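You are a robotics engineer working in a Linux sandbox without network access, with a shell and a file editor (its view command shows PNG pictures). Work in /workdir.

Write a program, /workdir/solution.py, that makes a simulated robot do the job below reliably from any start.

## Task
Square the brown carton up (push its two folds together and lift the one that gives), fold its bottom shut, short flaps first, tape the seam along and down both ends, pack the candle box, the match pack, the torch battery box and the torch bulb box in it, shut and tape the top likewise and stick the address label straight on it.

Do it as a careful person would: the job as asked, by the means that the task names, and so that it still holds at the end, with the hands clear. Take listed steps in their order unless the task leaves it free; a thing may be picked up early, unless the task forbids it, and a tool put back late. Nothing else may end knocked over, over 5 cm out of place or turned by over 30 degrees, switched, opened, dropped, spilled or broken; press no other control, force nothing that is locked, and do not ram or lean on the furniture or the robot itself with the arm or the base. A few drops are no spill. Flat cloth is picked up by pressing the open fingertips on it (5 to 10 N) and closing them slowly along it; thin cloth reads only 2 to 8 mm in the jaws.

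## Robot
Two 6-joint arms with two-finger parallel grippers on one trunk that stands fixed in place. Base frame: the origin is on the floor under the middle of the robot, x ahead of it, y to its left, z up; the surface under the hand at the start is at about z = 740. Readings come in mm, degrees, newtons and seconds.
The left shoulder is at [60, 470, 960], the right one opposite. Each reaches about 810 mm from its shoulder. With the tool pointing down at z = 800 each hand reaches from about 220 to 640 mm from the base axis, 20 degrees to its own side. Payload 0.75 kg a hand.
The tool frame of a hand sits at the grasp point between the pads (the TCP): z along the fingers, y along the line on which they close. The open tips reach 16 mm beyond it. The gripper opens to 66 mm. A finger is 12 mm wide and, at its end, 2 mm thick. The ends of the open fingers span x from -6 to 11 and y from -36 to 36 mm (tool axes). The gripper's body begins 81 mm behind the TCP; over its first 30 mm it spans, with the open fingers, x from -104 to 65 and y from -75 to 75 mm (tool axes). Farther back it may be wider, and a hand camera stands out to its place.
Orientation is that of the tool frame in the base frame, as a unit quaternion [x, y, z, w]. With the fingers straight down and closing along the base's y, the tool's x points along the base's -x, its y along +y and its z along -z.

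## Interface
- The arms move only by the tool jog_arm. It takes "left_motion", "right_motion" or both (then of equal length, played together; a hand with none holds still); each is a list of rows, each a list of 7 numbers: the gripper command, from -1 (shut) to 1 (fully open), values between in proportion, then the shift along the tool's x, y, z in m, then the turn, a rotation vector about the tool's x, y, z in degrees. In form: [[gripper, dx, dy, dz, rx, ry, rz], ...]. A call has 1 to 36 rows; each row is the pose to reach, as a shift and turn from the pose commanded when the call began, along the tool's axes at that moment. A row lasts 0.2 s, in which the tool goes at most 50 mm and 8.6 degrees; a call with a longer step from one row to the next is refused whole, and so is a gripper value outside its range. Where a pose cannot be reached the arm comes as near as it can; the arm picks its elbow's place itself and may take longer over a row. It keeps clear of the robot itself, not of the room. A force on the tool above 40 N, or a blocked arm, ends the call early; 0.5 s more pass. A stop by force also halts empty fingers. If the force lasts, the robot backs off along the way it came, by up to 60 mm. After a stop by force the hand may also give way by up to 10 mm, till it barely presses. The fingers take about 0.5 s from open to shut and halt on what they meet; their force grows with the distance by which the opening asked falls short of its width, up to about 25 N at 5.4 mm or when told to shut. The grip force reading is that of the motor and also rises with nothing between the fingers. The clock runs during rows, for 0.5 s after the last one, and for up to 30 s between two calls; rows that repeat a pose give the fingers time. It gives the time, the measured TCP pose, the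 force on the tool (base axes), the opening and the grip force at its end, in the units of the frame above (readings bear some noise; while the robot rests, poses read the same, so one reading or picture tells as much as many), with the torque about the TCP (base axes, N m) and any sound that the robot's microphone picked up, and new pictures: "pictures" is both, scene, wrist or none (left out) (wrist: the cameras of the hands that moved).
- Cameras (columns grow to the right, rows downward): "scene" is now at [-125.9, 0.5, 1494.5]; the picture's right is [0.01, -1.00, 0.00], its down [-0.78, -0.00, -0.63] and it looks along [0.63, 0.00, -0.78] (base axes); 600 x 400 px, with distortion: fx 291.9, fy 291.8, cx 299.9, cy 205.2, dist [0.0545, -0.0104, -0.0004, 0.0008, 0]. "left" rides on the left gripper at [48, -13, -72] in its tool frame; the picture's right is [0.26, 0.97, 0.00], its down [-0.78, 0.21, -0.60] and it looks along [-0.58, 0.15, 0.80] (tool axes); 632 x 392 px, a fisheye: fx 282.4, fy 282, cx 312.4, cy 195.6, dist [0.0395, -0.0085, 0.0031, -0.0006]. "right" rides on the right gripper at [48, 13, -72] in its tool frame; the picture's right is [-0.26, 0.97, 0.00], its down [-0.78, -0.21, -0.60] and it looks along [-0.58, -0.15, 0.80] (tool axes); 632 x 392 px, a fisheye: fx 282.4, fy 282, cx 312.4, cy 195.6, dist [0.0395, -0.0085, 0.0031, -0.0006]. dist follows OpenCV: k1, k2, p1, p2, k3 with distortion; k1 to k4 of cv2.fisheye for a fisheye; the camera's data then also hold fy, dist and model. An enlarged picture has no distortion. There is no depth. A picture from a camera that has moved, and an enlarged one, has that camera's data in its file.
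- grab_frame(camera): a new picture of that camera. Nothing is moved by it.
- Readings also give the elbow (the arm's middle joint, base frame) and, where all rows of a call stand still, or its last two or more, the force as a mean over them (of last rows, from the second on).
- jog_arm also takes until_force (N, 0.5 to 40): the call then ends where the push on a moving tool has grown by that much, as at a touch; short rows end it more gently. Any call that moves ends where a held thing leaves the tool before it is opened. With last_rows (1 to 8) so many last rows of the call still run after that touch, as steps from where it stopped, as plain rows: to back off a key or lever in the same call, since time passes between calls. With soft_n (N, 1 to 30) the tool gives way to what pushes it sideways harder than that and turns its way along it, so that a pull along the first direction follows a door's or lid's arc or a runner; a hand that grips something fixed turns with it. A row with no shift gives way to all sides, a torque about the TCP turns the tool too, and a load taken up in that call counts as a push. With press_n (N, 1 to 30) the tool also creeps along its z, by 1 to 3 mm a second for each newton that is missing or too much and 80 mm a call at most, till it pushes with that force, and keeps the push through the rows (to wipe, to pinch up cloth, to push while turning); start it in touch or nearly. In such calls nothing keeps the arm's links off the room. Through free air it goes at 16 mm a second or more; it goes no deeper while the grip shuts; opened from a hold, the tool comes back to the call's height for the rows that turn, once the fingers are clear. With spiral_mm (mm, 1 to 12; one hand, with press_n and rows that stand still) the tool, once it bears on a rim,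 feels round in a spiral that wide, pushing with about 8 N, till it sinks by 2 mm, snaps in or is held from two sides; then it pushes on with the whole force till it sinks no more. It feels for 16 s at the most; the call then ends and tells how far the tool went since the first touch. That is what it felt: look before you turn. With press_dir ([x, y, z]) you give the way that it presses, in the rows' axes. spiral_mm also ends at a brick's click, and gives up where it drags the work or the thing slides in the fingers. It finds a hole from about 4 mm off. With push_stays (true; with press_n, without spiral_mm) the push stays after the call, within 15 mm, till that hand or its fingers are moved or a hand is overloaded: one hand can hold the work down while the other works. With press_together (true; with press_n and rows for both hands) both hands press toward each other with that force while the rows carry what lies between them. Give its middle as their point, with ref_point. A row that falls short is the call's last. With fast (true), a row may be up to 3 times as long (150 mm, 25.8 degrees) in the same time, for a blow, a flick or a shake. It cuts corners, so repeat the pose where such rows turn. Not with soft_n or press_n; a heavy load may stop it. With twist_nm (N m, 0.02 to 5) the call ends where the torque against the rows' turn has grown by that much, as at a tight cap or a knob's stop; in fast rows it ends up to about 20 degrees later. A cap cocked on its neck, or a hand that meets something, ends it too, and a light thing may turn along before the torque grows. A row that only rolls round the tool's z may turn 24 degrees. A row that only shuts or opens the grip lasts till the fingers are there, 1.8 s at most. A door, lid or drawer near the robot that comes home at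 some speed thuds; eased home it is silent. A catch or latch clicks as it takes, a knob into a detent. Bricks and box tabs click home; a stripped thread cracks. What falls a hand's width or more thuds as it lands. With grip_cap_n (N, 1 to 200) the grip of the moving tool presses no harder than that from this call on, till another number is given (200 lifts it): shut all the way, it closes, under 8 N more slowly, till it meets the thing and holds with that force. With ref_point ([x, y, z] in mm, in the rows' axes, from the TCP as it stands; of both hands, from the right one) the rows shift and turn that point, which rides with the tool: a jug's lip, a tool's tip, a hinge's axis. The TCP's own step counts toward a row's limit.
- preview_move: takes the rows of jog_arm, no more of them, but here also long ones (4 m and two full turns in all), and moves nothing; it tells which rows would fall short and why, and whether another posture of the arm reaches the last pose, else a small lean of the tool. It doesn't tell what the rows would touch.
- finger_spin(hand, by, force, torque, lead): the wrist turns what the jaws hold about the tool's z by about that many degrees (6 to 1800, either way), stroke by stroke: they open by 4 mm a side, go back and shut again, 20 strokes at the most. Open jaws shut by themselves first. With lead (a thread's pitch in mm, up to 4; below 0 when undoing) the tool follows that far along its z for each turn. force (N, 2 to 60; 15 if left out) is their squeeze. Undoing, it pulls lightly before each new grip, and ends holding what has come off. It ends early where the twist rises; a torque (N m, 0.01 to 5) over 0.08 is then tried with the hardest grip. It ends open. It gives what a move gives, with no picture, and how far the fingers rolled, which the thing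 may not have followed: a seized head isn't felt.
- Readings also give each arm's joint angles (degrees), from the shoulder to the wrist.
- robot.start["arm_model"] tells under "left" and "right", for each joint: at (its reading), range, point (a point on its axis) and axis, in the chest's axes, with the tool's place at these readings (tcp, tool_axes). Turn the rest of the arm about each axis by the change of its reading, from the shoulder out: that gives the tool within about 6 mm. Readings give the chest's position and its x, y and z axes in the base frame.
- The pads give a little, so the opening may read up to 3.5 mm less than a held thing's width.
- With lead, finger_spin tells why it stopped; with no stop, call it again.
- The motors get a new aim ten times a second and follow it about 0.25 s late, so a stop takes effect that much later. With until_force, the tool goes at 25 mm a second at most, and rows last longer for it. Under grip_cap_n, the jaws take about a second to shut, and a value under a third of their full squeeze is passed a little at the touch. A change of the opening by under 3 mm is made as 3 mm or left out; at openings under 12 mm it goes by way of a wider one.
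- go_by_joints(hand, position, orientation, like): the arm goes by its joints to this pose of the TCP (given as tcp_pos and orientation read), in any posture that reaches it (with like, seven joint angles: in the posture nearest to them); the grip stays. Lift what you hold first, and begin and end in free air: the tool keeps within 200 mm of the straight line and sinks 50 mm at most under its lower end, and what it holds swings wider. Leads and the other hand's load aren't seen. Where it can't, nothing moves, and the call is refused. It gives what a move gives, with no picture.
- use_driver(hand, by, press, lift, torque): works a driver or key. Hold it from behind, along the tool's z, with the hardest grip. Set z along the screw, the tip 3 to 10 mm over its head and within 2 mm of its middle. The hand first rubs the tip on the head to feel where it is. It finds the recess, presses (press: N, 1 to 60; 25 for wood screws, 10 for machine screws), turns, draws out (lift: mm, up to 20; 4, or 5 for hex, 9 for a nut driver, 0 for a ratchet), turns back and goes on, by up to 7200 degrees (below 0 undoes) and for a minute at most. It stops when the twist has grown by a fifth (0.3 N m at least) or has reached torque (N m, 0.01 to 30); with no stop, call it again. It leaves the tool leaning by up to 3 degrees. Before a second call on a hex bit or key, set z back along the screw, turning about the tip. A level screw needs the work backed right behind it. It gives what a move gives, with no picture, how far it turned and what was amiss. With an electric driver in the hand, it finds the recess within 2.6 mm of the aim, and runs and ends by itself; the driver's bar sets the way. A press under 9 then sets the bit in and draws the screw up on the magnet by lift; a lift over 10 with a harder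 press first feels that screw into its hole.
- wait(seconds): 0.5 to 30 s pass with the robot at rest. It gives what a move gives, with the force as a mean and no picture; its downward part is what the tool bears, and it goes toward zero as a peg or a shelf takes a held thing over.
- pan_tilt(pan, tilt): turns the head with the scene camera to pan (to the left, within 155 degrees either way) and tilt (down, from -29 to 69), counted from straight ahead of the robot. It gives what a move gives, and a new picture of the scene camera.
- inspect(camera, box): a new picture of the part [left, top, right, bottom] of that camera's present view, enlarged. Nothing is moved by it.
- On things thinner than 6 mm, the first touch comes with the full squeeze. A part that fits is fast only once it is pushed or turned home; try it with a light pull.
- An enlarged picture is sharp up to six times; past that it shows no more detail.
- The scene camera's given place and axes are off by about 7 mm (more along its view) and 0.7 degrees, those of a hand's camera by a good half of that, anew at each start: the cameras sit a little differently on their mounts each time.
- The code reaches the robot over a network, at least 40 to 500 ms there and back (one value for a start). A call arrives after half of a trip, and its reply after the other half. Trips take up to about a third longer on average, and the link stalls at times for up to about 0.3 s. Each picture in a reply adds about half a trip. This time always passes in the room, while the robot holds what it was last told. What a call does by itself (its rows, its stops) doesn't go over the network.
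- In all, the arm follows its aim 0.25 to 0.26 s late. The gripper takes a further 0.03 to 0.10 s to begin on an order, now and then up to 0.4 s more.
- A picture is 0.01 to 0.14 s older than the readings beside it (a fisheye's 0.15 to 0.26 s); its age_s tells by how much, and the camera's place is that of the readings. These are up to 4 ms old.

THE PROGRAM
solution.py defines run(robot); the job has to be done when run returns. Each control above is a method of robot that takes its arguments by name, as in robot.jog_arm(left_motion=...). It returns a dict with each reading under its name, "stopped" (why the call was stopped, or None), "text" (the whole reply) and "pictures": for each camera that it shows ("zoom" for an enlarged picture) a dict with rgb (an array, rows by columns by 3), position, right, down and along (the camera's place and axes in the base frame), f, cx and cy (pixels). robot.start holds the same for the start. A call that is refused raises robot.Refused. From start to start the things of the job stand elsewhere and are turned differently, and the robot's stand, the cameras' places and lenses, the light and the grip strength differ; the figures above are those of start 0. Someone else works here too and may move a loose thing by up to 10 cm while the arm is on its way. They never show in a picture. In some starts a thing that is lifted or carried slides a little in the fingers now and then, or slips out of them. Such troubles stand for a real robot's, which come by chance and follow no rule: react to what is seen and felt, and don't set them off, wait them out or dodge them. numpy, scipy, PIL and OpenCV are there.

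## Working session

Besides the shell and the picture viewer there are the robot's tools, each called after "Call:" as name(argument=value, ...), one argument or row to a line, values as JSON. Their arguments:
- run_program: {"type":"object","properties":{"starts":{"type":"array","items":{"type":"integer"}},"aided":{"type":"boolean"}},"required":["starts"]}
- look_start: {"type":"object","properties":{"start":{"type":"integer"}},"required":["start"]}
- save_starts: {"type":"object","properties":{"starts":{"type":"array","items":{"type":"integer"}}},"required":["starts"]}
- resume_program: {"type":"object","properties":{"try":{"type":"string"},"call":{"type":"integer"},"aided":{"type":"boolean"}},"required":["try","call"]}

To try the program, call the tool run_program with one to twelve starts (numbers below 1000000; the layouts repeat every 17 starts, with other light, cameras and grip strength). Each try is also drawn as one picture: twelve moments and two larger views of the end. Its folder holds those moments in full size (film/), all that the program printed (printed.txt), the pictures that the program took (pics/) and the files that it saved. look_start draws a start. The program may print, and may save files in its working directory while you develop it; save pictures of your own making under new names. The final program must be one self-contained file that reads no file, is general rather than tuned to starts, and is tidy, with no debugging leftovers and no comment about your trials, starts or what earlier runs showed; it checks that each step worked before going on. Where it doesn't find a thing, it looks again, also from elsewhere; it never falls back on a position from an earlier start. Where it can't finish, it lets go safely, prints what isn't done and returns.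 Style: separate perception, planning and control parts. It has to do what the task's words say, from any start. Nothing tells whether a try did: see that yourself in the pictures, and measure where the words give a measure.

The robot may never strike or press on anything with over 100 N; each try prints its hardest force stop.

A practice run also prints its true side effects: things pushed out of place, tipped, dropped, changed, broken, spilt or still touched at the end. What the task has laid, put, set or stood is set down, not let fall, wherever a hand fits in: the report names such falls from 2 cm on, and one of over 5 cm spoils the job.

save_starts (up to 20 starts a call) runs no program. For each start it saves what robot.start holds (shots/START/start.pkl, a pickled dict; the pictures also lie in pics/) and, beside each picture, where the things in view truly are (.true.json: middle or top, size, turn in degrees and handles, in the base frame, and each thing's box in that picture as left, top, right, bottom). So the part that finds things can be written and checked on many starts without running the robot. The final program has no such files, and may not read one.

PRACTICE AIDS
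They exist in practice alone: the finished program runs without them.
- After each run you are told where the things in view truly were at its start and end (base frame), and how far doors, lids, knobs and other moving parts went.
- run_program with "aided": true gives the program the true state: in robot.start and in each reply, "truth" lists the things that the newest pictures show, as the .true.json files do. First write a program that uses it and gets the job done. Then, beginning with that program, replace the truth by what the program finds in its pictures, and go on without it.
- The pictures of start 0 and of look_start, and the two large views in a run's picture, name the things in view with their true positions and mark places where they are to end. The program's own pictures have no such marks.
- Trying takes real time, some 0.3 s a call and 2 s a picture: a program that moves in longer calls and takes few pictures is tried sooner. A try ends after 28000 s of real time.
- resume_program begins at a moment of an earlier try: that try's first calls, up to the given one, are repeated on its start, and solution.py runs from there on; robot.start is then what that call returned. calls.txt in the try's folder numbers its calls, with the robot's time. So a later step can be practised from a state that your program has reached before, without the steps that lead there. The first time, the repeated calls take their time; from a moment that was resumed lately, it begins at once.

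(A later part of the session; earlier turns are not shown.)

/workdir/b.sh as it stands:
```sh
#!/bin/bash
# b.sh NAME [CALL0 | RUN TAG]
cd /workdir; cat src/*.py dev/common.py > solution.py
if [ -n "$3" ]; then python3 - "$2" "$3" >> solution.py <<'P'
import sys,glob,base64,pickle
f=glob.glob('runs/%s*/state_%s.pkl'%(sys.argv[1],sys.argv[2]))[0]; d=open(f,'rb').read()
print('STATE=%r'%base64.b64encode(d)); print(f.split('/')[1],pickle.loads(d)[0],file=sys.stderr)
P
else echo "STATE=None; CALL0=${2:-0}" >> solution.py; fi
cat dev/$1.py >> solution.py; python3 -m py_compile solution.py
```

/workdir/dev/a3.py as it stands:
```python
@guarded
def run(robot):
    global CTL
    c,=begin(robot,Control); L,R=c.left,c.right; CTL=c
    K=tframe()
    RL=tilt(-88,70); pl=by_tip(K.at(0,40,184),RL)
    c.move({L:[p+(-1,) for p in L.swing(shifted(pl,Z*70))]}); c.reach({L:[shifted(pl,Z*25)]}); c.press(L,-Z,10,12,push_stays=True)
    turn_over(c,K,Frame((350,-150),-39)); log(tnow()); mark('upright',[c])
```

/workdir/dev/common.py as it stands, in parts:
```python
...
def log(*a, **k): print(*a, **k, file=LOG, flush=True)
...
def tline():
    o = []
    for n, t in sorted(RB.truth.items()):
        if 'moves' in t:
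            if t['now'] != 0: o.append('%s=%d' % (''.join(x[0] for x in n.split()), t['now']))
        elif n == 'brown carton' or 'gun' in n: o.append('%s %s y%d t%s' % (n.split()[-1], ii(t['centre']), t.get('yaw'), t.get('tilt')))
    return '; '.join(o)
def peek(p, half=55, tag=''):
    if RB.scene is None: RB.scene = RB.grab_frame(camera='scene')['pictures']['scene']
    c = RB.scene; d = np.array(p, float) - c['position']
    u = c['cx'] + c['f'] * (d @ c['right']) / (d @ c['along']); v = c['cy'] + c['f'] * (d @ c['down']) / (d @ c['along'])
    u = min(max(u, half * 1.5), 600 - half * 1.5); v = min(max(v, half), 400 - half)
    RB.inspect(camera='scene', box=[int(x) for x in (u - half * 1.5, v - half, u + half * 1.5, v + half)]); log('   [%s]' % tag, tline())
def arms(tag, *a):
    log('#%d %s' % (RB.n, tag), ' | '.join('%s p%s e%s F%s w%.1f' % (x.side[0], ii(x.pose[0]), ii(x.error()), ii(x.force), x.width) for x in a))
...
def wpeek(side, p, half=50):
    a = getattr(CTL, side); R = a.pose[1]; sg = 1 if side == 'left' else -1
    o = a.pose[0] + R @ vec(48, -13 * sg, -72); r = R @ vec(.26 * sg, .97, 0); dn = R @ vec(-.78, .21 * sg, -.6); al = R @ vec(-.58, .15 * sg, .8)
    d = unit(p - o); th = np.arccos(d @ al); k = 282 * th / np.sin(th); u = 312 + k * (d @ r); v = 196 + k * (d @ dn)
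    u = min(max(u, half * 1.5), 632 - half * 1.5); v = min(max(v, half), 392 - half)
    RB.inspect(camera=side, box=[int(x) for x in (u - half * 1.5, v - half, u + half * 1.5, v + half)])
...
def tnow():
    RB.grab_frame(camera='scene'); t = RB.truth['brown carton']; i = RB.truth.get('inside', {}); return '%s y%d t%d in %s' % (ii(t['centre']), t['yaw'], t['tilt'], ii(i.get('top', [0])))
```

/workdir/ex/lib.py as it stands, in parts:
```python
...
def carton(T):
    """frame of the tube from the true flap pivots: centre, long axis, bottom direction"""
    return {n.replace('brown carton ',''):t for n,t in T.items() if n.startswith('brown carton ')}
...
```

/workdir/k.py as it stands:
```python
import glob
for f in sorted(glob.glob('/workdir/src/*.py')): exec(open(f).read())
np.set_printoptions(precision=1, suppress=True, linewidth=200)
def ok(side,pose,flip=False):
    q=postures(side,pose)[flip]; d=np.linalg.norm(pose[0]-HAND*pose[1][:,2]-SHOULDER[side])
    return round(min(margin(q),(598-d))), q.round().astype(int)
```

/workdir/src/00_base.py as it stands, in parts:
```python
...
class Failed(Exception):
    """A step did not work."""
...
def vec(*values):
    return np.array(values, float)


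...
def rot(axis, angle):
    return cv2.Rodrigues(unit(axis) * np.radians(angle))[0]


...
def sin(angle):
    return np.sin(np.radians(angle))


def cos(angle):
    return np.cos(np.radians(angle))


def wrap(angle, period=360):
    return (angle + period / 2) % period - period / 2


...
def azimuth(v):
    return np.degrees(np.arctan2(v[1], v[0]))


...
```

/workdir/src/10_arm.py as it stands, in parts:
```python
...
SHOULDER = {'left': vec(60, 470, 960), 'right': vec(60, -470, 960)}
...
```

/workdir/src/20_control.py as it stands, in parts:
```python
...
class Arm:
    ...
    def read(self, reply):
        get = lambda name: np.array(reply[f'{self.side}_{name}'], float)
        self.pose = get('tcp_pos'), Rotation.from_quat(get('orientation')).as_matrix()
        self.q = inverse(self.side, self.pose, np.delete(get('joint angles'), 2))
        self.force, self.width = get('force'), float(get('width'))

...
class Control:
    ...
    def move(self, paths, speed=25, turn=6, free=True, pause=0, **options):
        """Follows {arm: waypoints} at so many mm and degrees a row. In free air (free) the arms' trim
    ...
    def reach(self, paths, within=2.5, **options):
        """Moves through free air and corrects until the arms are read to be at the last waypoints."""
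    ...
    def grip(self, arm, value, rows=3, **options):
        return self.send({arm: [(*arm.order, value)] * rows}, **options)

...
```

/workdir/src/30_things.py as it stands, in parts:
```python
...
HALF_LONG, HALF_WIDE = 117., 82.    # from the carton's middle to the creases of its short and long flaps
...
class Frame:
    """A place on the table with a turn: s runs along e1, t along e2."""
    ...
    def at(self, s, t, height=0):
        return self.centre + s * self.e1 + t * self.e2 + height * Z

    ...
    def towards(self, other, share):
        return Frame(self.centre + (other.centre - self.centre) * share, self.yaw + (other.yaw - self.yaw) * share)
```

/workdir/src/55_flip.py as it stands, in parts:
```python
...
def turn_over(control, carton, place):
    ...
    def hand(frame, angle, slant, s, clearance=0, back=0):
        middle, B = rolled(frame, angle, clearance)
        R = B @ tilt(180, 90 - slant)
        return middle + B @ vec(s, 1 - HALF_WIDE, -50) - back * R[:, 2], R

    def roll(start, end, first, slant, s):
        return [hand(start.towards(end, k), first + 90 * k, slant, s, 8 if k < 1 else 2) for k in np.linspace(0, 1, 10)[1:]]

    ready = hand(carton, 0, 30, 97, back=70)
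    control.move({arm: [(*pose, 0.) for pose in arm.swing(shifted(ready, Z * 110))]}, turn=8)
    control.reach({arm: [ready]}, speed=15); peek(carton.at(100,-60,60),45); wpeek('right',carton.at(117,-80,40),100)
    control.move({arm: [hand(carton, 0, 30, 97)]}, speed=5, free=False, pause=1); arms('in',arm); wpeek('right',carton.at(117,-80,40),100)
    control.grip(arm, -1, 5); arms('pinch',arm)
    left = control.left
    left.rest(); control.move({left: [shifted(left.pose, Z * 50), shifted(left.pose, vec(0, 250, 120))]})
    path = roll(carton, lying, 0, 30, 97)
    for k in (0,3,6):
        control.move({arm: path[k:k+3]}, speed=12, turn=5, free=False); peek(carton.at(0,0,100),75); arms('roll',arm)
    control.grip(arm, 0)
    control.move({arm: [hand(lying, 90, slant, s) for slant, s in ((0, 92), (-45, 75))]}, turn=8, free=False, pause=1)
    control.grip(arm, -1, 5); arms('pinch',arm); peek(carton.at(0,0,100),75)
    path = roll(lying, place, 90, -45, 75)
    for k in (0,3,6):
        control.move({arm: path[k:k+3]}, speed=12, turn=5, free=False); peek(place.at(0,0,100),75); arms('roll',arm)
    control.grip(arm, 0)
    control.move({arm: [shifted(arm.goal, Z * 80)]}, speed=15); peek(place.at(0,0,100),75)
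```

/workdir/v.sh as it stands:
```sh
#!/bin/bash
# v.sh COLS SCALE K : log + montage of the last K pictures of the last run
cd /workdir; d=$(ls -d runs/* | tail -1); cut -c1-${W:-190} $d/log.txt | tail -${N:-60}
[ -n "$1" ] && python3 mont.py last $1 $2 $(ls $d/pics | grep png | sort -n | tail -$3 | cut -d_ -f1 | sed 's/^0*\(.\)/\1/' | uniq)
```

Call:
resume_program(
  try="065_start7",
  call=341,
  aided=true,
)

```text
start 7: the program ran to its end; ended at 728 s after 37 calls; force stops 1, the hardest at 47 N; side effects: none; picture: runs/069_start7/film.png
truly, at the start (base frame, mm): brown carton middle [330.0, -265.0, 742.0], turned -90.0 degrees; candle box middle [289.0, 45.0, 758.0], turned -2.0 degrees; brown carton inside top [285.0, -265.0, 823.0], turned -90.0 degrees; match pack middle [525.0, -58.0, 755.0], turned 92.0 degrees; torch battery box middle [397.0, 58.0, 755.0], turned -83.0 degrees; torch bulb box middle [463.0, 220.0, 757.0], turned -5.0 degrees; address label middle [541.0, 89.0, 815.0], turned -95.0 degrees; brown carton left wall middle [330.0, -230.0, 748.0], turned to 2.0 degrees (shut 90.0, open 0.0); brown carton left top flap middle [417.0, -231.0, 748.0], turned to 0.0 degrees (shut 90.0, open 0.0); brown carton left bottom flap middle [243.0, -230.0, 748.0], turned to 0.0 degrees (shut 90.0, open 0.0); brown carton front top flap middle [421.0, -266.0, 742.0], turned to 0.0 degrees (shut 90.0, open 0.0); brown carton front bottom flap middle [238.0, -265.0, 742.0], turned to 0.0 degrees (shut 90.0, open 0.0); label feeder middle [566.0, 87.0, 777.0], turned -95.0 degrees; brown carton back wall middle [328.0, -425.0, 751.0], turned to 178.0 degrees (shut 90.0, open 0.0); brown carton back top flap middle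 [420.0, -426.0, 751.0], turned to 0.0 degrees (shut 90.0, open 0.0); brown carton back bottom flap middle [237.0, -425.0, 751.0], turned to 0.0 degrees (shut 90.0, open 0.0)
truly, at the end (base frame, mm): brown carton middle [291.0, -259.0, 871.0], turned -42.0 degrees; candle box middle [287.0, 50.0, 758.0], turned -1.0 degrees; brown carton inside top [346.0, -198.0, 916.0], turned -42.0 degrees; match pack middle [525.0, -58.0, 755.0], turned 92.0 degrees; torch battery box middle [397.0, 58.0, 755.0], turned -83.0 degrees; torch bulb box middle [463.0, 220.0, 757.0], turned -5.0 degrees; address label middle [541.0, 89.0, 815.0], turned -95.0 degrees; brown carton back bottom flap middle [369.0, -164.0, 922.0], turned to 90.2 degrees (shut 90.0, open 0.0); brown carton right bottom flap middle [399.0, -249.0, 918.0], turned to 90.0 degrees (shut 90.0, open 0.0); brown carton back wall middle [396.0, -134.0, 871.0], turned to 87.8 degrees (shut 90.0, open 0.0); brown carton right wall middle [430.0, -275.0, 871.0], turned to 92.2 degrees (shut 90.0, open 0.0); brown carton front bottom flap middle [318.0, -229.0, 922.0], turned to 90.1 degrees (shut 90.0, open 0.0); brown carton left bottom flap middle [288.0, -143.0, 918.0], turned to 90.0 degrees (shut 90.0, open 0.0); brown carton back top flap middle [396.0, -134.0, 780.0], turned to 0.4 degrees (shut 90.0, open 0.0); brown carton left wall middle [257.0, -117.0, 871.0], turned to 92.2 degrees (shut 90.0, open 0.0); brown carton left top flap middle [258.0, -117.0, 784.0], turned to 0.7 degrees (shut 90.0, open 0.0)
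truly, parts that move: brown carton left wall turns from 90 (shut) to 0 (open) degrees: 2 at the start, 2 to 92.2 on the way, 92.2 at the end; brown carton left top flap turns from 90 (shut) to 0 (open) degrees: 0 at the start, 0 to 0.7 on the way, 0.7 at the end; brown carton left bottom flap turns from 90 (shut) to 0 (open) degrees: 0 at the start, 0 to 90 on the way, 90 at the end; brown carton front top flap turns from 90 (shut) to 0 (open) degrees: 0 at the start, -0.2 to 0.3 on the way, -0.2 at the end; brown carton front bottom flap turns from 90 (shut) to 0 (open) degrees: 0 at the start, 0 to 90.2 on the way, 90.1 at the end; brown carton back wall turns from 90 (shut) to 0 (open) degrees: 178 at the start, 87.8 to 178 on the way, 87.8 at the end; brown carton back top flap turns from 90 (shut) to 0 (open) degrees: 0 at the start, -0.1 to 0.5 on the way, 0.4 at the end; brown carton back bottom flap turns from 90 (shut) to 0 (open) degrees: 0 at the start, 0 to 90.3 on the way, 90.2 at the end
```

```bash
cd /workdir; ./v.sh 4 0.42 12
```

```text
   [] bbf=90; btf=0; bw=87; carton (306,-310,871) y-39 t90; fbf=90; lbf=90; lw=92; rbf=90; rw=92
#355 in r p(386,-374,782) e(4,-4,0) F(13,-3,-8) w32.8
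#357 pinch r p(386,-374,782) e(3,-3,0) F(12,-3,-6) w0.0
   [] bbf=90; btf=0; bw=87; carton (269,-280,871) y-50 t90; fbf=90; ftf=0; lbf=90; rbf=90; rtf=1; rw=92
#360 roll r p(345,-382,865) e(1,0,-1) F(10,0,-6) w0.0
   [] bbf=90; btf=0; bw=87; carton (268,-276,871) y-50 t90; fbf=90; ftf=0; lbf=90; rbf=90; rtf=1; rw=92
#362 roll r p(328,-371,911) e(1,-1,1) F(1,0,2) w0.0
   [] bbf=90; btf=0; bw=87; carton (272,-263,871) y-49 t90; fbf=90; ftf=0; lbf=90; rbf=90; rtf=1; rw=92
#364 roll r p(334,-353,905) e(0,0,0) F(2,0,2) w0.0
#367 pinch r p(333,-332,904) e(4,-1,1) F(3,-2,-11) w0.0
   [] bbf=90; bw=87; carton (286,-257,871) y-45 t90; fbf=90; ftf=0; lbf=90; lw=92; rbf=90; rtf=1; rw=92
   [] bbf=90; bw=87; carton (296,-253,871) y-42 t90; fbf=90; ftf=0; lbf=90; lw=92; rbf=90; rtf=1; rw=92
#370 roll r p(387,-283,960) e(0,-1,0) F(-7,-1,1) w0.0
   [] bbf=90; btf=0; bw=87; carton (296,-253,871) y-42 t90; fbf=90; lbf=90; lw=92; rbf=90; rtf=1; rw=92
#372 roll r p(433,-211,952) e(-2,1,0) F(-9,-2,0) w0.0
   [] bbf=90; btf=0; bw=87; carton (317,-230,903) y-43 t102; fbf=90; lbf=90; lw=92; rbf=90; rtf=1; rw=92
#374 roll r p(480,-140,929) e(21,-6,45) F(-8,-9,29) w0.0
  !#375 stopped in row 1 (right hand): the force on the tool passed its limit at 47 N (the readings are from after the []
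   [] bbf=90; btf=0; bw=87; carton (291,-259,871) y-42 t90; fbf=90; lbf=90; lw=92; rbf=90; rtf=1; rw=92
(291,-259,871) y-42 t90 in (346,-198,916)
== upright @378
runs/069_start7 (1060, 599) 12
```

View /workdir/m.png

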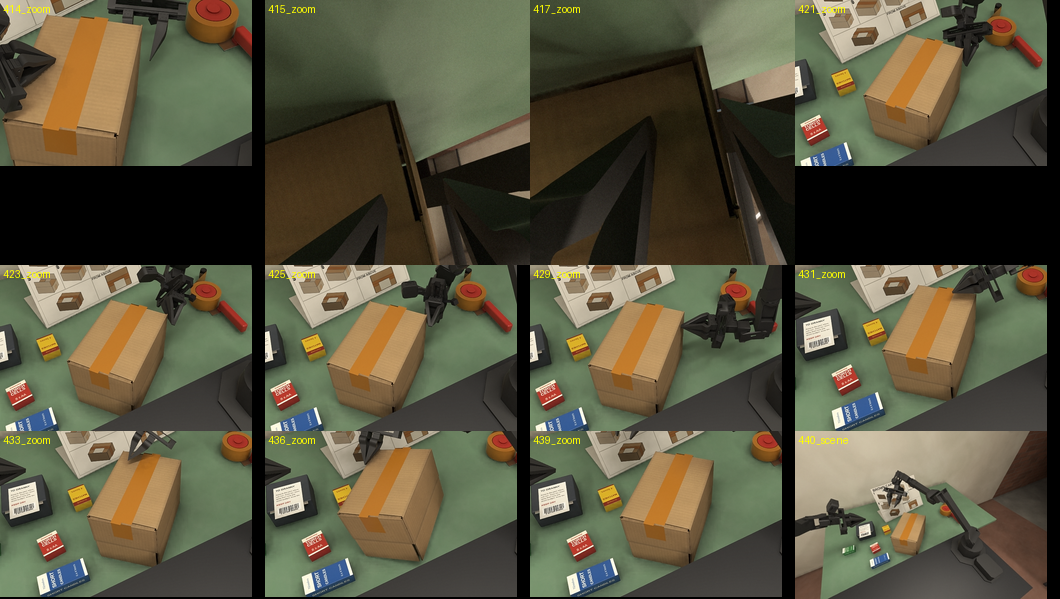

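```bash
cd /workdir
python3 - <<'E'
s=open('src/55_flip.py').read()
s=s.replace("vec(s, 1 - HALF_WIDE, -50)","vec(s, 1 - HALF_WIDE, -62)").replace("0, 30, 97","0, 40, 97").replace("((0, 92), (-45, 75))","((0, 90), (-45, 75))")
s=s.replace("arms('pinch',arm)\n    left","arms('pinch',arm); log(tnow(),tline())\n    if arm.width < .8: raise Failed('no flap')\n    left")
s=s.replace("control.reach({arm: [ready]}, speed=15); peek(carton.at(100,-60,60),45); wpeek('right',carton.at(117,-80,40),100)","control.reach({arm: [ready]}, speed=15)")
s=s.replace("    control.move({arm: [hand(carton, 0, 40, 97)]}","    control.move({arm: [hand(carton, 0, 40, 140), hand(carton, 0, 40, 97)]}").replace("ready = hand(carton, 0, 40, 97, back=70)","ready = hand(carton, 0, 40, 150, back=15)")
open('src/55_flip.py','w').write(s)
E
sed -i 's/c.press(L,-Z,10,12/c.press(L,-Z,22,14/; s/K.at(0,40,184)/K.at(20,0,184)/' dev/a3.py; ./b.sh a3 065 laid
```

```text
065_start7 341
```

Call:
resume_program(
  try="065_start7",
  call=341,
  aided=true,
)

```text
start 7: the program ran to its end; ended at 663 s after 3 calls; force stops 1, the hardest at 40 N; side effects: none; picture: runs/070_start7/film.png
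truly, at the start (base frame, mm): brown carton middle [330.0, -265.0, 742.0], turned -90.0 degrees; candle box middle [289.0, 45.0, 758.0], turned -2.0 degrees; brown carton inside top [285.0, -265.0, 823.0], turned -90.0 degrees; match pack middle [525.0, -58.0, 755.0], turned 92.0 degrees; torch battery box middle [397.0, 58.0, 755.0], turned -83.0 degrees; torch bulb box middle [463.0, 220.0, 757.0], turned -5.0 degrees; address label middle [541.0, 89.0, 815.0], turned -95.0 degrees; brown carton left wall middle [330.0, -230.0, 748.0], turned to 2.0 degrees (shut 90.0, open 0.0); brown carton left top flap middle [417.0, -231.0, 748.0], turned to 0.0 degrees (shut 90.0, open 0.0); brown carton left bottom flap middle [243.0, -230.0, 748.0], turned to 0.0 degrees (shut 90.0, open 0.0); brown carton front top flap middle [421.0, -266.0, 742.0], turned to 0.0 degrees (shut 90.0, open 0.0); brown carton front bottom flap middle [238.0, -265.0, 742.0], turned to 0.0 degrees (shut 90.0, open 0.0); label feeder middle [566.0, 87.0, 777.0], turned -95.0 degrees; brown carton back wall middle [328.0, -425.0, 751.0], turned to 178.0 degrees (shut 90.0, open 0.0); brown carton back top flap middle [420.0, -426.0, 751.0], turned to 0.0 degrees (shut 90.0, open 0.0); brown carton back bottom flap middle [237.0, -425.0, 751.0], turned to 0.0 degrees (shut 90.0, open 0.0)
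truly, at the end (base frame, mm): brown carton middle [297.0, -323.0, 871.0], turned -39.0 degrees; candle box middle [287.0, 50.0, 758.0], turned -1.0 degrees; brown carton inside top [349.0, -260.0, 916.0], turned -39.0 degrees; match pack middle [525.0, -58.0, 755.0], turned 92.0 degrees; torch battery box middle [397.0, 58.0, 755.0], turned -83.0 degrees; torch bulb box middle [463.0, 220.0, 757.0], turned -5.0 degrees; address label middle [541.0, 89.0, 815.0], turned -95.0 degrees; brown carton back bottom flap middle [370.0, -224.0, 922.0], turned to 90.3 degrees (shut 90.0, open 0.0); brown carton front bottom flap middle [323.0, -292.0, 922.0], turned to 90.2 degrees (shut 90.0, open 0.0); brown carton left bottom flap middle [288.0, -208.0, 918.0], turned to 90.0 degrees (shut 90.0, open 0.0); brown carton back wall middle [395.0, -192.0, 871.0], turned to 87.8 degrees (shut 90.0, open 0.0); brown carton right bottom flap middle [404.0, -307.0, 918.0], turned to 90.0 degrees (shut 90.0, open 0.0); brown carton left wall middle [256.0, -184.0, 871.0], turned to 92.2 degrees (shut 90.0, open 0.0); brown carton right wall middle [437.0, -331.0, 871.0], turned to 92.2 degrees (shut 90.0, open 0.0); brown carton back top flap middle [396.0, -191.0, 780.0], turned to -2.0 degrees (shut 90.0, open 0.0); brown carton left top flap middle [256.0, -184.0, 784.0], turned to 0.7 degrees (shut 90.0, open 0.0)
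truly, parts that move: brown carton left wall turns from 90 (shut) to 0 (open) degrees: 2 at the start, 2 to 92.2 on the way, 92.2 at the end; brown carton left top flap turns from 90 (shut) to 0 (open) degrees: 0 at the start, 0 to 0.7 on the way, 0.7 at the end; brown carton left bottom flap turns from 90 (shut) to 0 (open) degrees: 0 at the start, 0 to 90 on the way, 90 at the end; brown carton front top flap turns from 90 (shut) to 0 (open) degrees: 0 at the start, 0 to 3.4 on the way, 3.4 at the end; brown carton front bottom flap turns from 90 (shut) to 0 (open) degrees: 0 at the start, 0 to 90.2 on the way, 90.2 at the end; brown carton back wall turns from 90 (shut) to 0 (open) degrees: 178 at the start, 87.8 to 178 on the way, 87.8 at the end; brown carton back top flap turns from 90 (shut) to 0 (open) degrees: 0 at the start, -2.9 to 0 on the way, -2 at the end; brown carton back bottom flap turns from 90 (shut) to 0 (open) degrees: 0 at the start, 0 to 90.3 on the way, 90.3 at the end
```

```bash
cd /workdir; ./v.sh 4 0.42 12
```

```text
  !#344 stopped in row 3 (left hand): the force on the tool passed its limit at 40 N (the readings are from after the  ['left hand out of reach, approached as far as the arm can: row 3 (row 
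raceback (most recent call last):
  File "solution.py", line 555, in run
    try: f(robot)
         ~^^^^^^^
  File "solution.py", line 582, in run
    c.move({L:[p+(-1,) for p in L.swing(shifted(pl,Z*70))]}); c.reach({L:[shifted(pl,Z*25)]}); c.press(L,-Z,22,14,push_stays=True)
                                                              ~~~~~~~^^^^^^^^^^^^^^^^^^^^^^^^
  File "solution.py", line 284, in reach
    raise Failed(f'an arm stayed {miss:.0f} mm off its place ({cut})')
<run_path>.Failed: an arm stayed 23 mm off its place (stopped in row 3 (left hand): the force on the tool passed its limit at 40 N (the readings are from after the stop); the commanded pose 

runs/070_start7 (504, 168) 2
```

View /workdir/m.png

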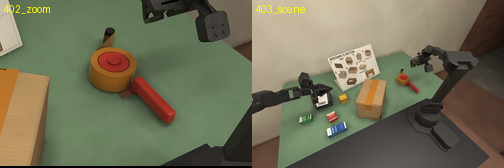

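```bash
cd /workdir; sed -i 's/K.at(20,0,184)/K.at(-5,40,184)/' dev/a3.py; ./b.sh a3 065 laid
```

```text
065_start7 341
```

Call:
resume_program(
  try="065_start7",
  call=341,
  aided=true,
)

```text
start 7: the program ran to its end; ended at 729 s after 36 calls; force stops 0; side effects: none; picture: runs/071_start7/film.png
truly, at the start (base frame, mm): brown carton middle [330.0, -265.0, 742.0], turned -90.0 degrees; candle box middle [289.0, 45.0, 758.0], turned -2.0 degrees; brown carton inside top [285.0, -265.0, 823.0], turned -90.0 degrees; match pack middle [525.0, -58.0, 755.0], turned 92.0 degrees; torch battery box middle [397.0, 58.0, 755.0], turned -83.0 degrees; torch bulb box middle [463.0, 220.0, 757.0], turned -5.0 degrees; address label middle [541.0, 89.0, 815.0], turned -95.0 degrees; brown carton left wall middle [330.0, -230.0, 748.0], turned to 2.0 degrees (shut 90.0, open 0.0); brown carton left top flap middle [417.0, -231.0, 748.0], turned to 0.0 degrees (shut 90.0, open 0.0); brown carton left bottom flap middle [243.0, -230.0, 748.0], turned to 0.0 degrees (shut 90.0, open 0.0); brown carton front top flap middle [421.0, -266.0, 742.0], turned to 0.0 degrees (shut 90.0, open 0.0); brown carton front bottom flap middle [238.0, -265.0, 742.0], turned to 0.0 degrees (shut 90.0, open 0.0); label feeder middle [566.0, 87.0, 777.0], turned -95.0 degrees; brown carton back wall middle [328.0, -425.0, 751.0], turned to 178.0 degrees (shut 90.0, open 0.0); brown carton back top flap middle [420.0, -426.0, 751.0], turned to 0.0 degrees (shut 90.0, open 0.0); brown carton back bottom flap middle [237.0, -425.0, 751.0], turned to 0.0 degrees (shut 90.0, open 0.0)
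truly, at the end (base frame, mm): brown carton middle [404.0, -180.0, 905.0], turned -78.0 degrees; candle box middle [287.0, 50.0, 758.0], turned -1.0 degrees; brown carton inside top [448.0, -171.0, 824.0], turned -78.0 degrees; match pack middle [525.0, -58.0, 755.0], turned 92.0 degrees; torch battery box middle [397.0, 58.0, 755.0], turned -83.0 degrees; torch bulb box middle [463.0, 220.0, 757.0], turned -5.0 degrees; address label middle [541.0, 89.0, 815.0], turned -95.0 degrees; brown carton front bottom flap middle [453.0, -170.0, 865.0], turned to 90.1 degrees (shut 90.0, open 0.0); brown carton left bottom flap middle [434.0, -93.0, 822.0], turned to 90.0 degrees (shut 90.0, open 0.0); brown carton front top flap middle [314.0, -199.0, 905.0], turned to 0.6 degrees (shut 90.0, open 0.0); brown carton left wall middle [380.0, -63.0, 824.0], turned to 92.1 degrees (shut 90.0, open 0.0); brown carton back bottom flap middle [452.0, -164.0, 782.0], turned to 90.2 degrees (shut 90.0, open 0.0); brown carton right wall middle [427.0, -292.0, 823.0], turned to 92.1 degrees (shut 90.0, open 0.0); brown carton left top flap middle [294.0, -81.0, 823.0], turned to 0.7 degrees (shut 90.0, open 0.0); brown carton back wall middle [403.0, -174.0, 742.0], turned to 87.9 degrees (shut 90.0, open 0.0); brown carton right top flap middle [341.0, -306.0, 824.0], turned to 4.8 degrees (shut 90.0, open 0.0)
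truly, parts that move: brown carton left wall turns from 90 (shut) to 0 (open) degrees: 2 at the start, 2 to 92.2 on the way, 92.1 at the end; brown carton left top flap turns from 90 (shut) to 0 (open) degrees: 0 at the start, 0 to 0.7 on the way, 0.7 at the end; brown carton left bottom flap turns from 90 (shut) to 0 (open) degrees: 0 at the start, 0 to 90 on the way, 90 at the end; brown carton front top flap turns from 90 (shut) to 0 (open) degrees: 0 at the start, 0 to 1.2 on the way, 0.6 at the end; brown carton front bottom flap turns from 90 (shut) to 0 (open) degrees: 0 at the start, 0 to 90.2 on the way, 90.1 at the end; brown carton back wall turns from 90 (shut) to 0 (open) degrees: 178 at the start, 87.8 to 178 on the way, 87.9 at the end; brown carton back top flap turns from 90 (shut) to 0 (open) degrees: 0 at the start, -0.7 to 1.3 on the way, 0.8 at the end; brown carton back bottom flap turns from 90 (shut) to 0 (open) degrees: 0 at the start, 0 to 90.3 on the way, 90.2 at the end
```

```bash
cd /workdir; ./v.sh 4 0.42 12
```

```text
#352 in r p(388,-378,770) e(5,-8,0) F(15,-5,-8) w32.9
#354 pinch r p(386,-382,769) e(4,-11,-1) F(11,-6,-1) w2.9
(299,-308,871) y-42 t90 in (353,-247,916) bbf=90; bw=87; carton (299,-308,871) y-42 t90; fbf=90; ftf=1; lbf=90; lw=92; rbf=90; rtf=16; rw=92
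   [] bbf=90; btf=0; bw=87; carton (307,-264,940) y-50 t122; fbf=90; ftf=1; lbf=90; rbf=90; rtf=16; rw=92
#359 roll r p(340,-385,854) e(0,0,-1) F(10,0,-7) w2.5
   [] bbf=90; btf=0; bw=87; carton (342,-233,949) y-62 t153; fbf=90; ftf=1; lbf=90; rbf=90; rtf=16; rw=92
#361 roll r p(317,-376,903) e(0,0,-1) F(-7,1,0) w2.5
   [] bbf=90; btf=0; bw=87; carton (386,-218,906) y-73 t180; fbf=90; ftf=1; ltf=0; rbf=90; rtf=16; rw=92
#363 roll r p(322,-355,904) e(0,1,-1) F(-8,0,4) w2.5
#366 pinch r p(320,-336,903) e(3,-1,0) F(3,-2,3) w0.0
   [] bbf=90; btf=0; bw=87; carton (399,-181,905) y-79 t180; fbf=90; ftf=0; lw=92; rbf=90; rtf=4; rw=92
   [] bbf=90; bw=87; carton (399,-181,905) y-79 t180; fbf=90; ftf=0; lbf=90; lw=92; rbf=90; rtf=4; rw=92
#369 roll r p(377,-288,964) e(0,-1,-2) F(-5,-2,-1) w0.0
   [] bbf=90; bw=87; carton (399,-181,905) y-79 t180; fbf=90; ftf=0; lbf=90; lw=92; rbf=90; rtf=4; rw=92
#371 roll r p(428,-215,962) e(-2,1,-1) F(-9,-3,0) w0.0
   [] bbf=90; bw=87; carton (423,-174,911) y-79 t172; fbf=90; ftf=0; lbf=90; ltf=0; lw=92; rbf=90; rw=92
#373 roll r p(478,-148,920) e(19,-14,24) F(-7,-10,19) w0.0
  !#374 None ["right hand out of reach, approached as far as the arm can: row 1 (row 1: the arm can't take that pose from this posture; short by 0.0 mm and"]
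   [] bbf=90; bw=87; carton (404,-180,905) y-78 t180; fbf=90; ftf=0; lbf=90; ltf=0; lw=92; rbf=90; rw=92
(404,-180,905) y-78 t180 in (448,-171,824)
== upright @377
runs/071_start7 (1060, 599) 12
```

View /workdir/m.png

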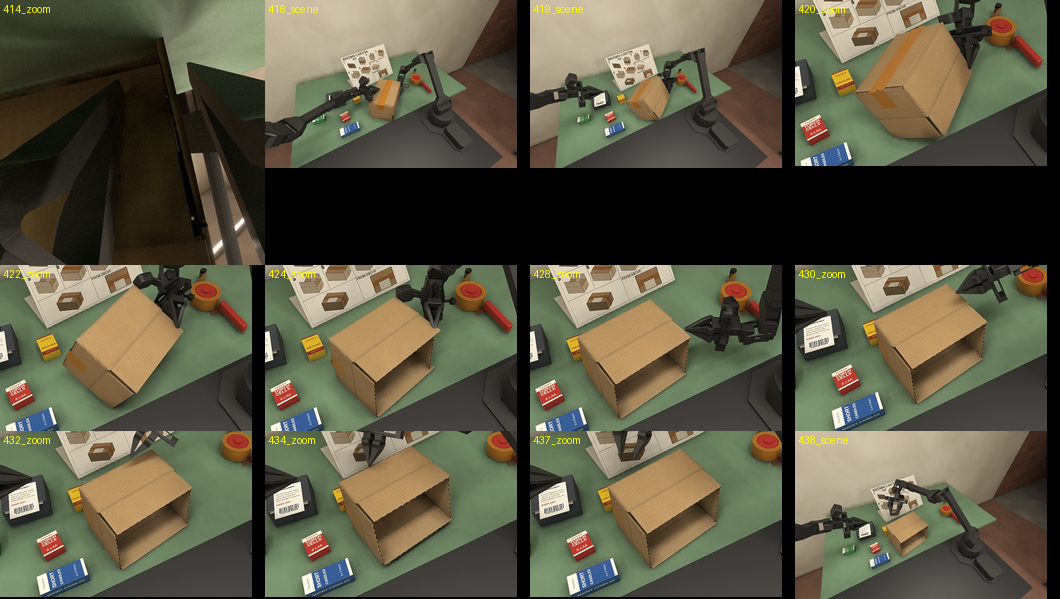

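```bash
cd /workdir
python3 - <<'E'
s=open('src/55_flip.py').read()
a=s.index("    control.grip(arm, 0)\n"); b=s.index("    for k in (0,3,6):\n        control.move({arm: path[k:k+3]}, speed=12, turn=5, free=False); peek(place")
s=s[:a]+'''    control.grip(arm, .3)
    control.move({arm: [hand(lying, 90, 20, 105, back=45), hand(lying, 90, -50, 20, back=75)]}, speed=15, turn=8)
    control.reach({arm: [hand(lying, 90, -50, -20, back=70)]})
    control.move({arm: [hand(lying, 90, -50, -20, back=-15)]}, speed=10, free=False, pause=1)
    control.grip(arm, -1, 5); arms('pinch',arm); peek(carton.at(0,0,100),75)
    if arm.width < .8: raise Failed('no flap')
    path = roll(lying, place, 90, -50, -20, -15)
'''+s[b:]
s=s.replace("def roll(start, end, first, slant, s):","def roll(start, end, first, slant, s, back=0):").replace("8 if k < 1 else 2)","8 if k < 1 else 2, back)")
s=s.replace("    for k in (0,3,6):\n        control.move({arm: path[k:k+3]}, speed=12, turn=5, free=False); peek(carton.at(0,0,100),75); arms('roll',arm)","    control.move({arm: path}, speed=12, turn=5, free=False); peek(carton.at(0,0,100),75)").replace("; wpeek('right',carton.at(117,-80,40),100)","")
open('src/55_flip.py','w').write(s)
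E
./b.sh a3 065 laid
```

```text
065_start7 341
```

Call:
resume_program(
  try="065_start7",
  call=341,
  aided=true,
)

```text
start 7: the program ran to its end; ended at 707 s after 20 calls; force stops 0; side effects: none; picture: runs/072_start7/film.png
truly, at the start (base frame, mm): brown carton middle [330.0, -265.0, 742.0], turned -90.0 degrees; candle box middle [289.0, 45.0, 758.0], turned -2.0 degrees; brown carton inside top [285.0, -265.0, 823.0], turned -90.0 degrees; match pack middle [525.0, -58.0, 755.0], turned 92.0 degrees; torch battery box middle [397.0, 58.0, 755.0], turned -83.0 degrees; torch bulb box middle [463.0, 220.0, 757.0], turned -5.0 degrees; address label middle [541.0, 89.0, 815.0], turned -95.0 degrees; brown carton left wall middle [330.0, -230.0, 748.0], turned to 2.0 degrees (shut 90.0, open 0.0); brown carton left top flap middle [417.0, -231.0, 748.0], turned to 0.0 degrees (shut 90.0, open 0.0); brown carton left bottom flap middle [243.0, -230.0, 748.0], turned to 0.0 degrees (shut 90.0, open 0.0); brown carton front top flap middle [421.0, -266.0, 742.0], turned to 0.0 degrees (shut 90.0, open 0.0); brown carton front bottom flap middle [238.0, -265.0, 742.0], turned to 0.0 degrees (shut 90.0, open 0.0); label feeder middle [566.0, 87.0, 777.0], turned -95.0 degrees; brown carton back wall middle [328.0, -425.0, 751.0], turned to 178.0 degrees (shut 90.0, open 0.0); brown carton back top flap middle [420.0, -426.0, 751.0], turned to 0.0 degrees (shut 90.0, open 0.0); brown carton back bottom flap middle [237.0, -425.0, 751.0], turned to 0.0 degrees (shut 90.0, open 0.0)
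truly, at the end (base frame, mm): brown carton middle [391.0, -200.0, 905.0], turned -76.0 degrees; candle box middle [287.0, 50.0, 758.0], turned -1.0 degrees; brown carton inside top [435.0, -189.0, 824.0], turned -76.0 degrees; match pack middle [525.0, -58.0, 755.0], turned 92.0 degrees; torch battery box middle [397.0, 58.0, 755.0], turned -83.0 degrees; torch bulb box middle [463.0, 220.0, 757.0], turned -5.0 degrees; address label middle [541.0, 89.0, 815.0], turned -95.0 degrees; brown carton right top flap middle [332.0, -327.0, 824.0], turned to 4.8 degrees (shut 90.0, open 0.0); brown carton front top flap middle [303.0, -221.0, 905.0], turned to 0.8 degrees (shut 90.0, open 0.0); brown carton right wall middle [418.0, -310.0, 823.0], turned to 92.2 degrees (shut 90.0, open 0.0); brown carton back top flap middle [301.0, -215.0, 742.0], turned to 0.5 degrees (shut 90.0, open 0.0); brown carton right bottom flap middle [454.0, -260.0, 825.0], turned to 90.0 degrees (shut 90.0, open 0.0); brown carton front bottom flap middle [441.0, -188.0, 865.0], turned to 90.1 degrees (shut 90.0, open 0.0); brown carton back wall middle [390.0, -193.0, 742.0], turned to 87.8 degrees (shut 90.0, open 0.0); brown carton left wall middle [363.0, -83.0, 824.0], turned to 92.2 degrees (shut 90.0, open 0.0); brown carton left top flap middle [278.0, -104.0, 823.0], turned to 0.7 degrees (shut 90.0, open 0.0)
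truly, parts that move: brown carton left wall turns from 90 (shut) to 0 (open) degrees: 2 at the start, 2 to 92.2 on the way, 92.2 at the end; brown carton left top flap turns from 90 (shut) to 0 (open) degrees: 0 at the start, 0 to 0.7 on the way, 0.7 at the end; brown carton left bottom flap turns from 90 (shut) to 0 (open) degrees: 0 at the start, 0 to 90 on the way, 90 at the end; brown carton front top flap turns from 90 (shut) to 0 (open) degrees: 0 at the start, 0 to 1.4 on the way, 0.8 at the end; brown carton front bottom flap turns from 90 (shut) to 0 (open) degrees: 0 at the start, 0 to 90.2 on the way, 90.1 at the end; brown carton back wall turns from 90 (shut) to 0 (open) degrees: 178 at the start, 87.8 to 178 on the way, 87.8 at the end; brown carton back top flap turns from 90 (shut) to 0 (open) degrees: 0 at the start, -1.4 to 1.3 on the way, 0.5 at the end; brown carton back bottom flap turns from 90 (shut) to 0 (open) degrees: 0 at the start, 0 to 90.3 on the way, 90.3 at the end
```

```bash
cd /workdir; ./v.sh 4 0.42 8
```

```text
#352 in r p(387,-376,769) e(5,-6,-1) F(14,-4,-8) w32.9
#353 pinch r p(385,-382,769) e(3,-11,-1) F(8,-6,-1) w3.0
(298,-308,871) y-42 t90 in (353,-247,916) bbf=90; bw=87; carton (298,-308,871) y-42 t90; fbf=90; ftf=1; lbf=90; lw=92; rbf=90; rtf=16; rw=92
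   [] bbf=90; btf=0; bw=87; carton (388,-218,906) y-73 t179; fbf=90; ftf=1; ltf=0; rbf=90; rtf=16; rw=92
  !#360 None ["right hand out of reach, approached as far as the arm can: row 12 (row 12: the arm would meet the robot's body; short by 3.0 mm and 2.0 degr"]
  !#361 None ["right hand out of reach, approached as far as the arm can: row 1 (row 1: the arm would meet the robot's body; short by 17.0 mm and 3.0 degre"]
Traceback (most recent call last):
  File "solution.py", line 557, in run
    try: f(robot)
         ~^^^^^^^
  File "solution.py", line 585, in run
    turn_over(c,K,Frame((350,-150),-39)); log(tnow()); mark('upright',[c])
    ~~~~~~~~~^^^^^^^^^^^^^^^^^^^^^^^^^^^
  File "solution.py", line 484, in turn_over
    control.reach({arm: [hand(lying, 90, -50, -20, back=70)]})
    ~~~~~~~~~~~~~^^^^^^^^^^^^^^^^^^^^^^^^^^^^^^^^^^^^^^^^^^^^^
  File "solution.py", line 284, in reach
    raise Failed(f'an arm stayed {miss:.0f} mm off its place ({cut})')
<run_path>.Failed: an arm stayed 56 mm off its place (out of reach)

runs/072_start7 (1008, 334) 5
```

View /workdir/m.png

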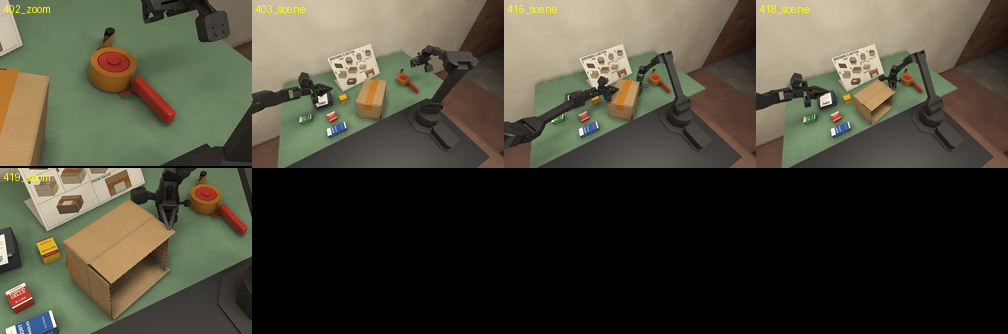

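```bash
cd /workdir
cat > t7.py <<'E'
exec(open('k.py').read())
def hand(fr,angle,length,roll,back=0,up=0):
    B=rot(Z,fr.yaw)@rot(X,-angle); m=fr.at(0,0,82*abs(sin(angle))+length/2*abs(cos(angle)))
    R=B@rot(X,-16*(180-angle)/90)@rot(Z,roll)
    return m+B@vec(0,-81,30-length/2)-back*R[:,2]+up*Z,R
P=Frame((350,-150),-39)
for length,ly in ((184,Frame((365,-150),-75)),(262,Frame((350,-200),-88)),(262,Frame((370,-150),-70)),(262,Frame((370,-230),-80))):
  for roll in (0,180):
    print(length,roll,ok('right',hand(ly,90,length,roll,65,90)),ok('right',hand(ly,90,length,roll,65)))
    for k in (0,.33,.66,1): print('    ',ok('right',hand(ly.towards(P,k),90+90*k,length,roll)),end='')
    print()
E
python3 t7.py
```

```text
184 0 (38, array([ 90,  -9, 140, -87,  68,  39])) (33, array([ 90,   9, 145, -96,  69,  63]))
     (38, array([  77,   16,  140, -110,   64,   67]))     (50, array([ 58,  -3, 128, -70,  25,  -1]))     (60, array([ 48,  10, 102,  -6,  44, -77]))     (35, array([ 48,  35,  69,   0,  75, -93]))
184 180 (34, array([  90,   -9,  140,  -87,   68, -141])) (33, array([  90,    9,  145,  -96,   69, -117]))
     (38, array([  77,   16,  140, -110,   64, -113]))     (-4, array([ 58,  -3, 128, -70,  25, 179]))     (60, array([ 48,  10, 102,  -6,  44, 103]))     (35, array([48, 35, 69,  0, 75, 87]))
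262 0 (38, array([104,  -4, 135, -70,  88,  43])) (39, array([104,  13, 139, -72,  82,  62]))
     (38, array([ 91,  16, 140, -85,  75,  65]))     (45, array([ 66, -15, 133, -59,  41,  -3]))     (70, array([ 48,   0, 101,  -7,  55, -73]))     (37, array([ 48,  33,  59,   0,  88, -93]))
262 180 (38, array([ 104,   -4,  135,  -70,   88, -137])) (39, array([ 104,   13,  139,  -72,   82, -118]))
     (38, array([  91,   16,  140,  -85,   75, -115]))     (-2, array([ 66, -15, 133, -59,  41, 177]))     (68, array([ 48,   0, 101,  -7,  55, 107]))     (37, array([48, 33, 59,  0, 88, 87]))
262 0 (31, array([ 97, -16, 147, -86,  70,  39])) (25, array([ 97,   5, 153, -96,  70,  67]))
     (30, array([  81,   12,  148, -112,   65,   71]))     (47, array([ 59, -13, 131, -54,  27, -19]))     (67, array([ 48,   3,  97,  -4,  55, -80]))     (37, array([ 48,  33,  59,   0,  88, -93]))
262 180 (31, array([  97,  -16,  147,  -86,   70, -141])) (25, array([  97,    5,  153,  -96,   70, -113]))
     (30, array([  81,   12,  148, -112,   65, -109]))     (14, array([ 59, -13, 131, -54,  27, 161]))     (67, array([ 48,   3,  97,  -4,  55, 100]))     (37, array([48, 33, 59,  0, 88, 87]))
262 0 (28, array([103, -19, 150, -76,  82,  40])) (22, array([103,   3, 156, -82,  76,  68]))
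     (23, array([  84,    9,  155, -101,   70,   74]))     (41, array([ 57, -20, 137, -56,  31, -15]))     (71, array([ 46,  -1, 102,  -5,  54, -79]))     (37, array([ 48,  33,  59,   0,  88, -93]))
262 180 (28, array([ 103,  -19,  150,  -76,   82, -140])) (22, array([ 103,    3,  156,  -82,   76, -112]))
     (23, array([  84,    9,  155, -101,   70, -106]))     (10, array([ 57, -20, 137, -56,  31, 165]))     (71, array([ 46,  -1, 102,  -5,  54, 101]))     (37, array([48, 33, 59,  0, 88, 87]))
```

```bash
cd /workdir; cat > t8.py <<'E'
exec(open('k.py').read())
import json
for n in range(17):
    T=json.load(open(glob.glob('shots/%d/pics/*scene*.true.json'%n)[0])); T={t['name']:t for t in (T if isinstance(T,list) else T['things'])}
    o='%2d'%n
    for k in ('brown carton','label feeder'):
        t=T[k]; o+=' %s(%d,%d,%d)'%(k[0],*t['centre'][:2],t['yaw'])
    for k in ('candle box','match pack','torch battery box','torch bulb box'):
        t=T.get(k)
        if not t: o+=' | ?'; continue
        c=vec(*t['centre']); d={s:np.linalg.norm((c-SHOULDER[s])[:2]) for s in SHOULDER}; s=min(d,key=d.get)
        o+=' |(%d,%d) %s%d a%d'%(*c[:2],s[0].upper(),d[s],wrap(t['yaw']+90-azimuth(c-SHOULDER[s]),180))
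    print(o)
E
python3 t8.py
```

```text
 0 b(440,-270,-90) l(561,50,-90) |(425,94) L524 a-30 |(310,14) L520 a-34 |(329,131) L432 a-65 |(465,-98) R549 a-47Traceback (most recent call last):
  File "/workdir/t8.py", line 7, in <module>
    t=T[k]; o+=' %s(%d,%d,%d)'%(k[0],*t['centre'][:2],t['yaw'])
      ~^^^
KeyError: 'brown carton'
```

```bash
cd /workdir; python3 - <<'E'
s=open('t8.py').read()
s=s.replace("t=T[k]; o+=","t=T.get(k) or dict(T['brown carton front top flap'],yaw=azimuth(T['brown carton front top flap']['axis'])); o+=")
open('t8.py','w').write(s)
E
python3 t8.py
```

```text
 0 b(440,-270,-90) l(561,50,-90) |(425,94) L524 a-30 |(310,14) L520 a-34 |(329,131) L432 a-65 |(465,-98) R549 a-47
 1 b(529,-197,-85) l(529,-197,-85) |(346,26) L528 a37 |(483,26) L613 a13 |(378,230) L398 a86 |(573,69) L651 a-62
 2 b(360,-188,-84) l(596,170,-67) |(331,35) L512 a66 |(423,274) L412 a89 |(394,131) L475 a44 |(554,-69) R636 a-17
 3 b(440,-270,-90) l(561,50,-90) |(497,-68) R593 a-28 |(437,113) L519 a-47 |(341,155) L422 a29 |(322,-9) R530 a-32
 4 b(531,-320,-90) l(561,0,-90) |(343,-64) R494 a-8 |(321,88) L462 a-61 |(417,84) L525 a-2 |(571,-166) R594 a-6
 5 b(558,-232,-89) l(531,91,-74) |(348,-15) R538 a57 |(288,163) L382 a-33 |(387,97) L496 a-43 |(458,-49) R579 a-1
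 6 b(601,-235,-86) l(601,-235,-86) |(404,-17) R568 a-49 |(381,86) L500 a85 |(506,161) L542 a50 |(572,-1) R694 a-72
 7 b(330,-265,-90) l(566,87,-95) |(289,45) L482 a-30 |(525,-58) R621 a-39 |(397,58) L532 a57 |(463,220) L474 a-63
 8 b(386,-202,-76) l(542,101,-68) |(552,-28) R661 a-48 |(333,-21) R525 a-85 |(332,80) L475 a-67 |(379,204) L415 a68
 9 b(440,-270,-90) l(561,50,-90) |(365,-85) R491 a-49 |(333,119) L444 a-39 |(444,150) L499 a-50 |(498,-119) R561 a-45
10 b(394,-195,-96) l(584,158,-82) |(416,52) L549 a-89 |(328,184) L391 a38 |(498,296) L471 a-59 |(551,32) L657 a45
11 b(311,-217,-70) l(466,160,-94) |(426,0) L595 a-39 |(312,136) L418 a67 |(340,227) L370 a25 |(577,-56) R662 a-13
12 b(402,-144,-60) l(530,226,-83) |(418,69) L537 a70 |(393,349) L354 a66 |(331,168) L405 a-64 |(561,84) L632 a-62
13 b(390,-270,-90) l(511,50,-90) |(315,-85) R461 a-54 |(348,0) L551 a-29 |(366,112) L470 a84 |(538,-49) R636 a-52
14 b(581,-270,-90) l(581,-270,-90) |(500,-91) R580 a-50 |(443,4) L603 a24 |(432,182) L470 a-70 |(651,-103) R695 a-45
15 b(333,-149,-56) l(542,230,-83) |(396,187) L439 a-73 |(491,72) L586 a-47 |(335,352) L299 a-71 |(324,43) L502 a16
16 b(483,-192,-80) l(483,-192,-80) |(490,55) L597 a-7 |(305,10) L521 a-37 |(511,178) L537 a12 |(353,296) L340 a24
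```

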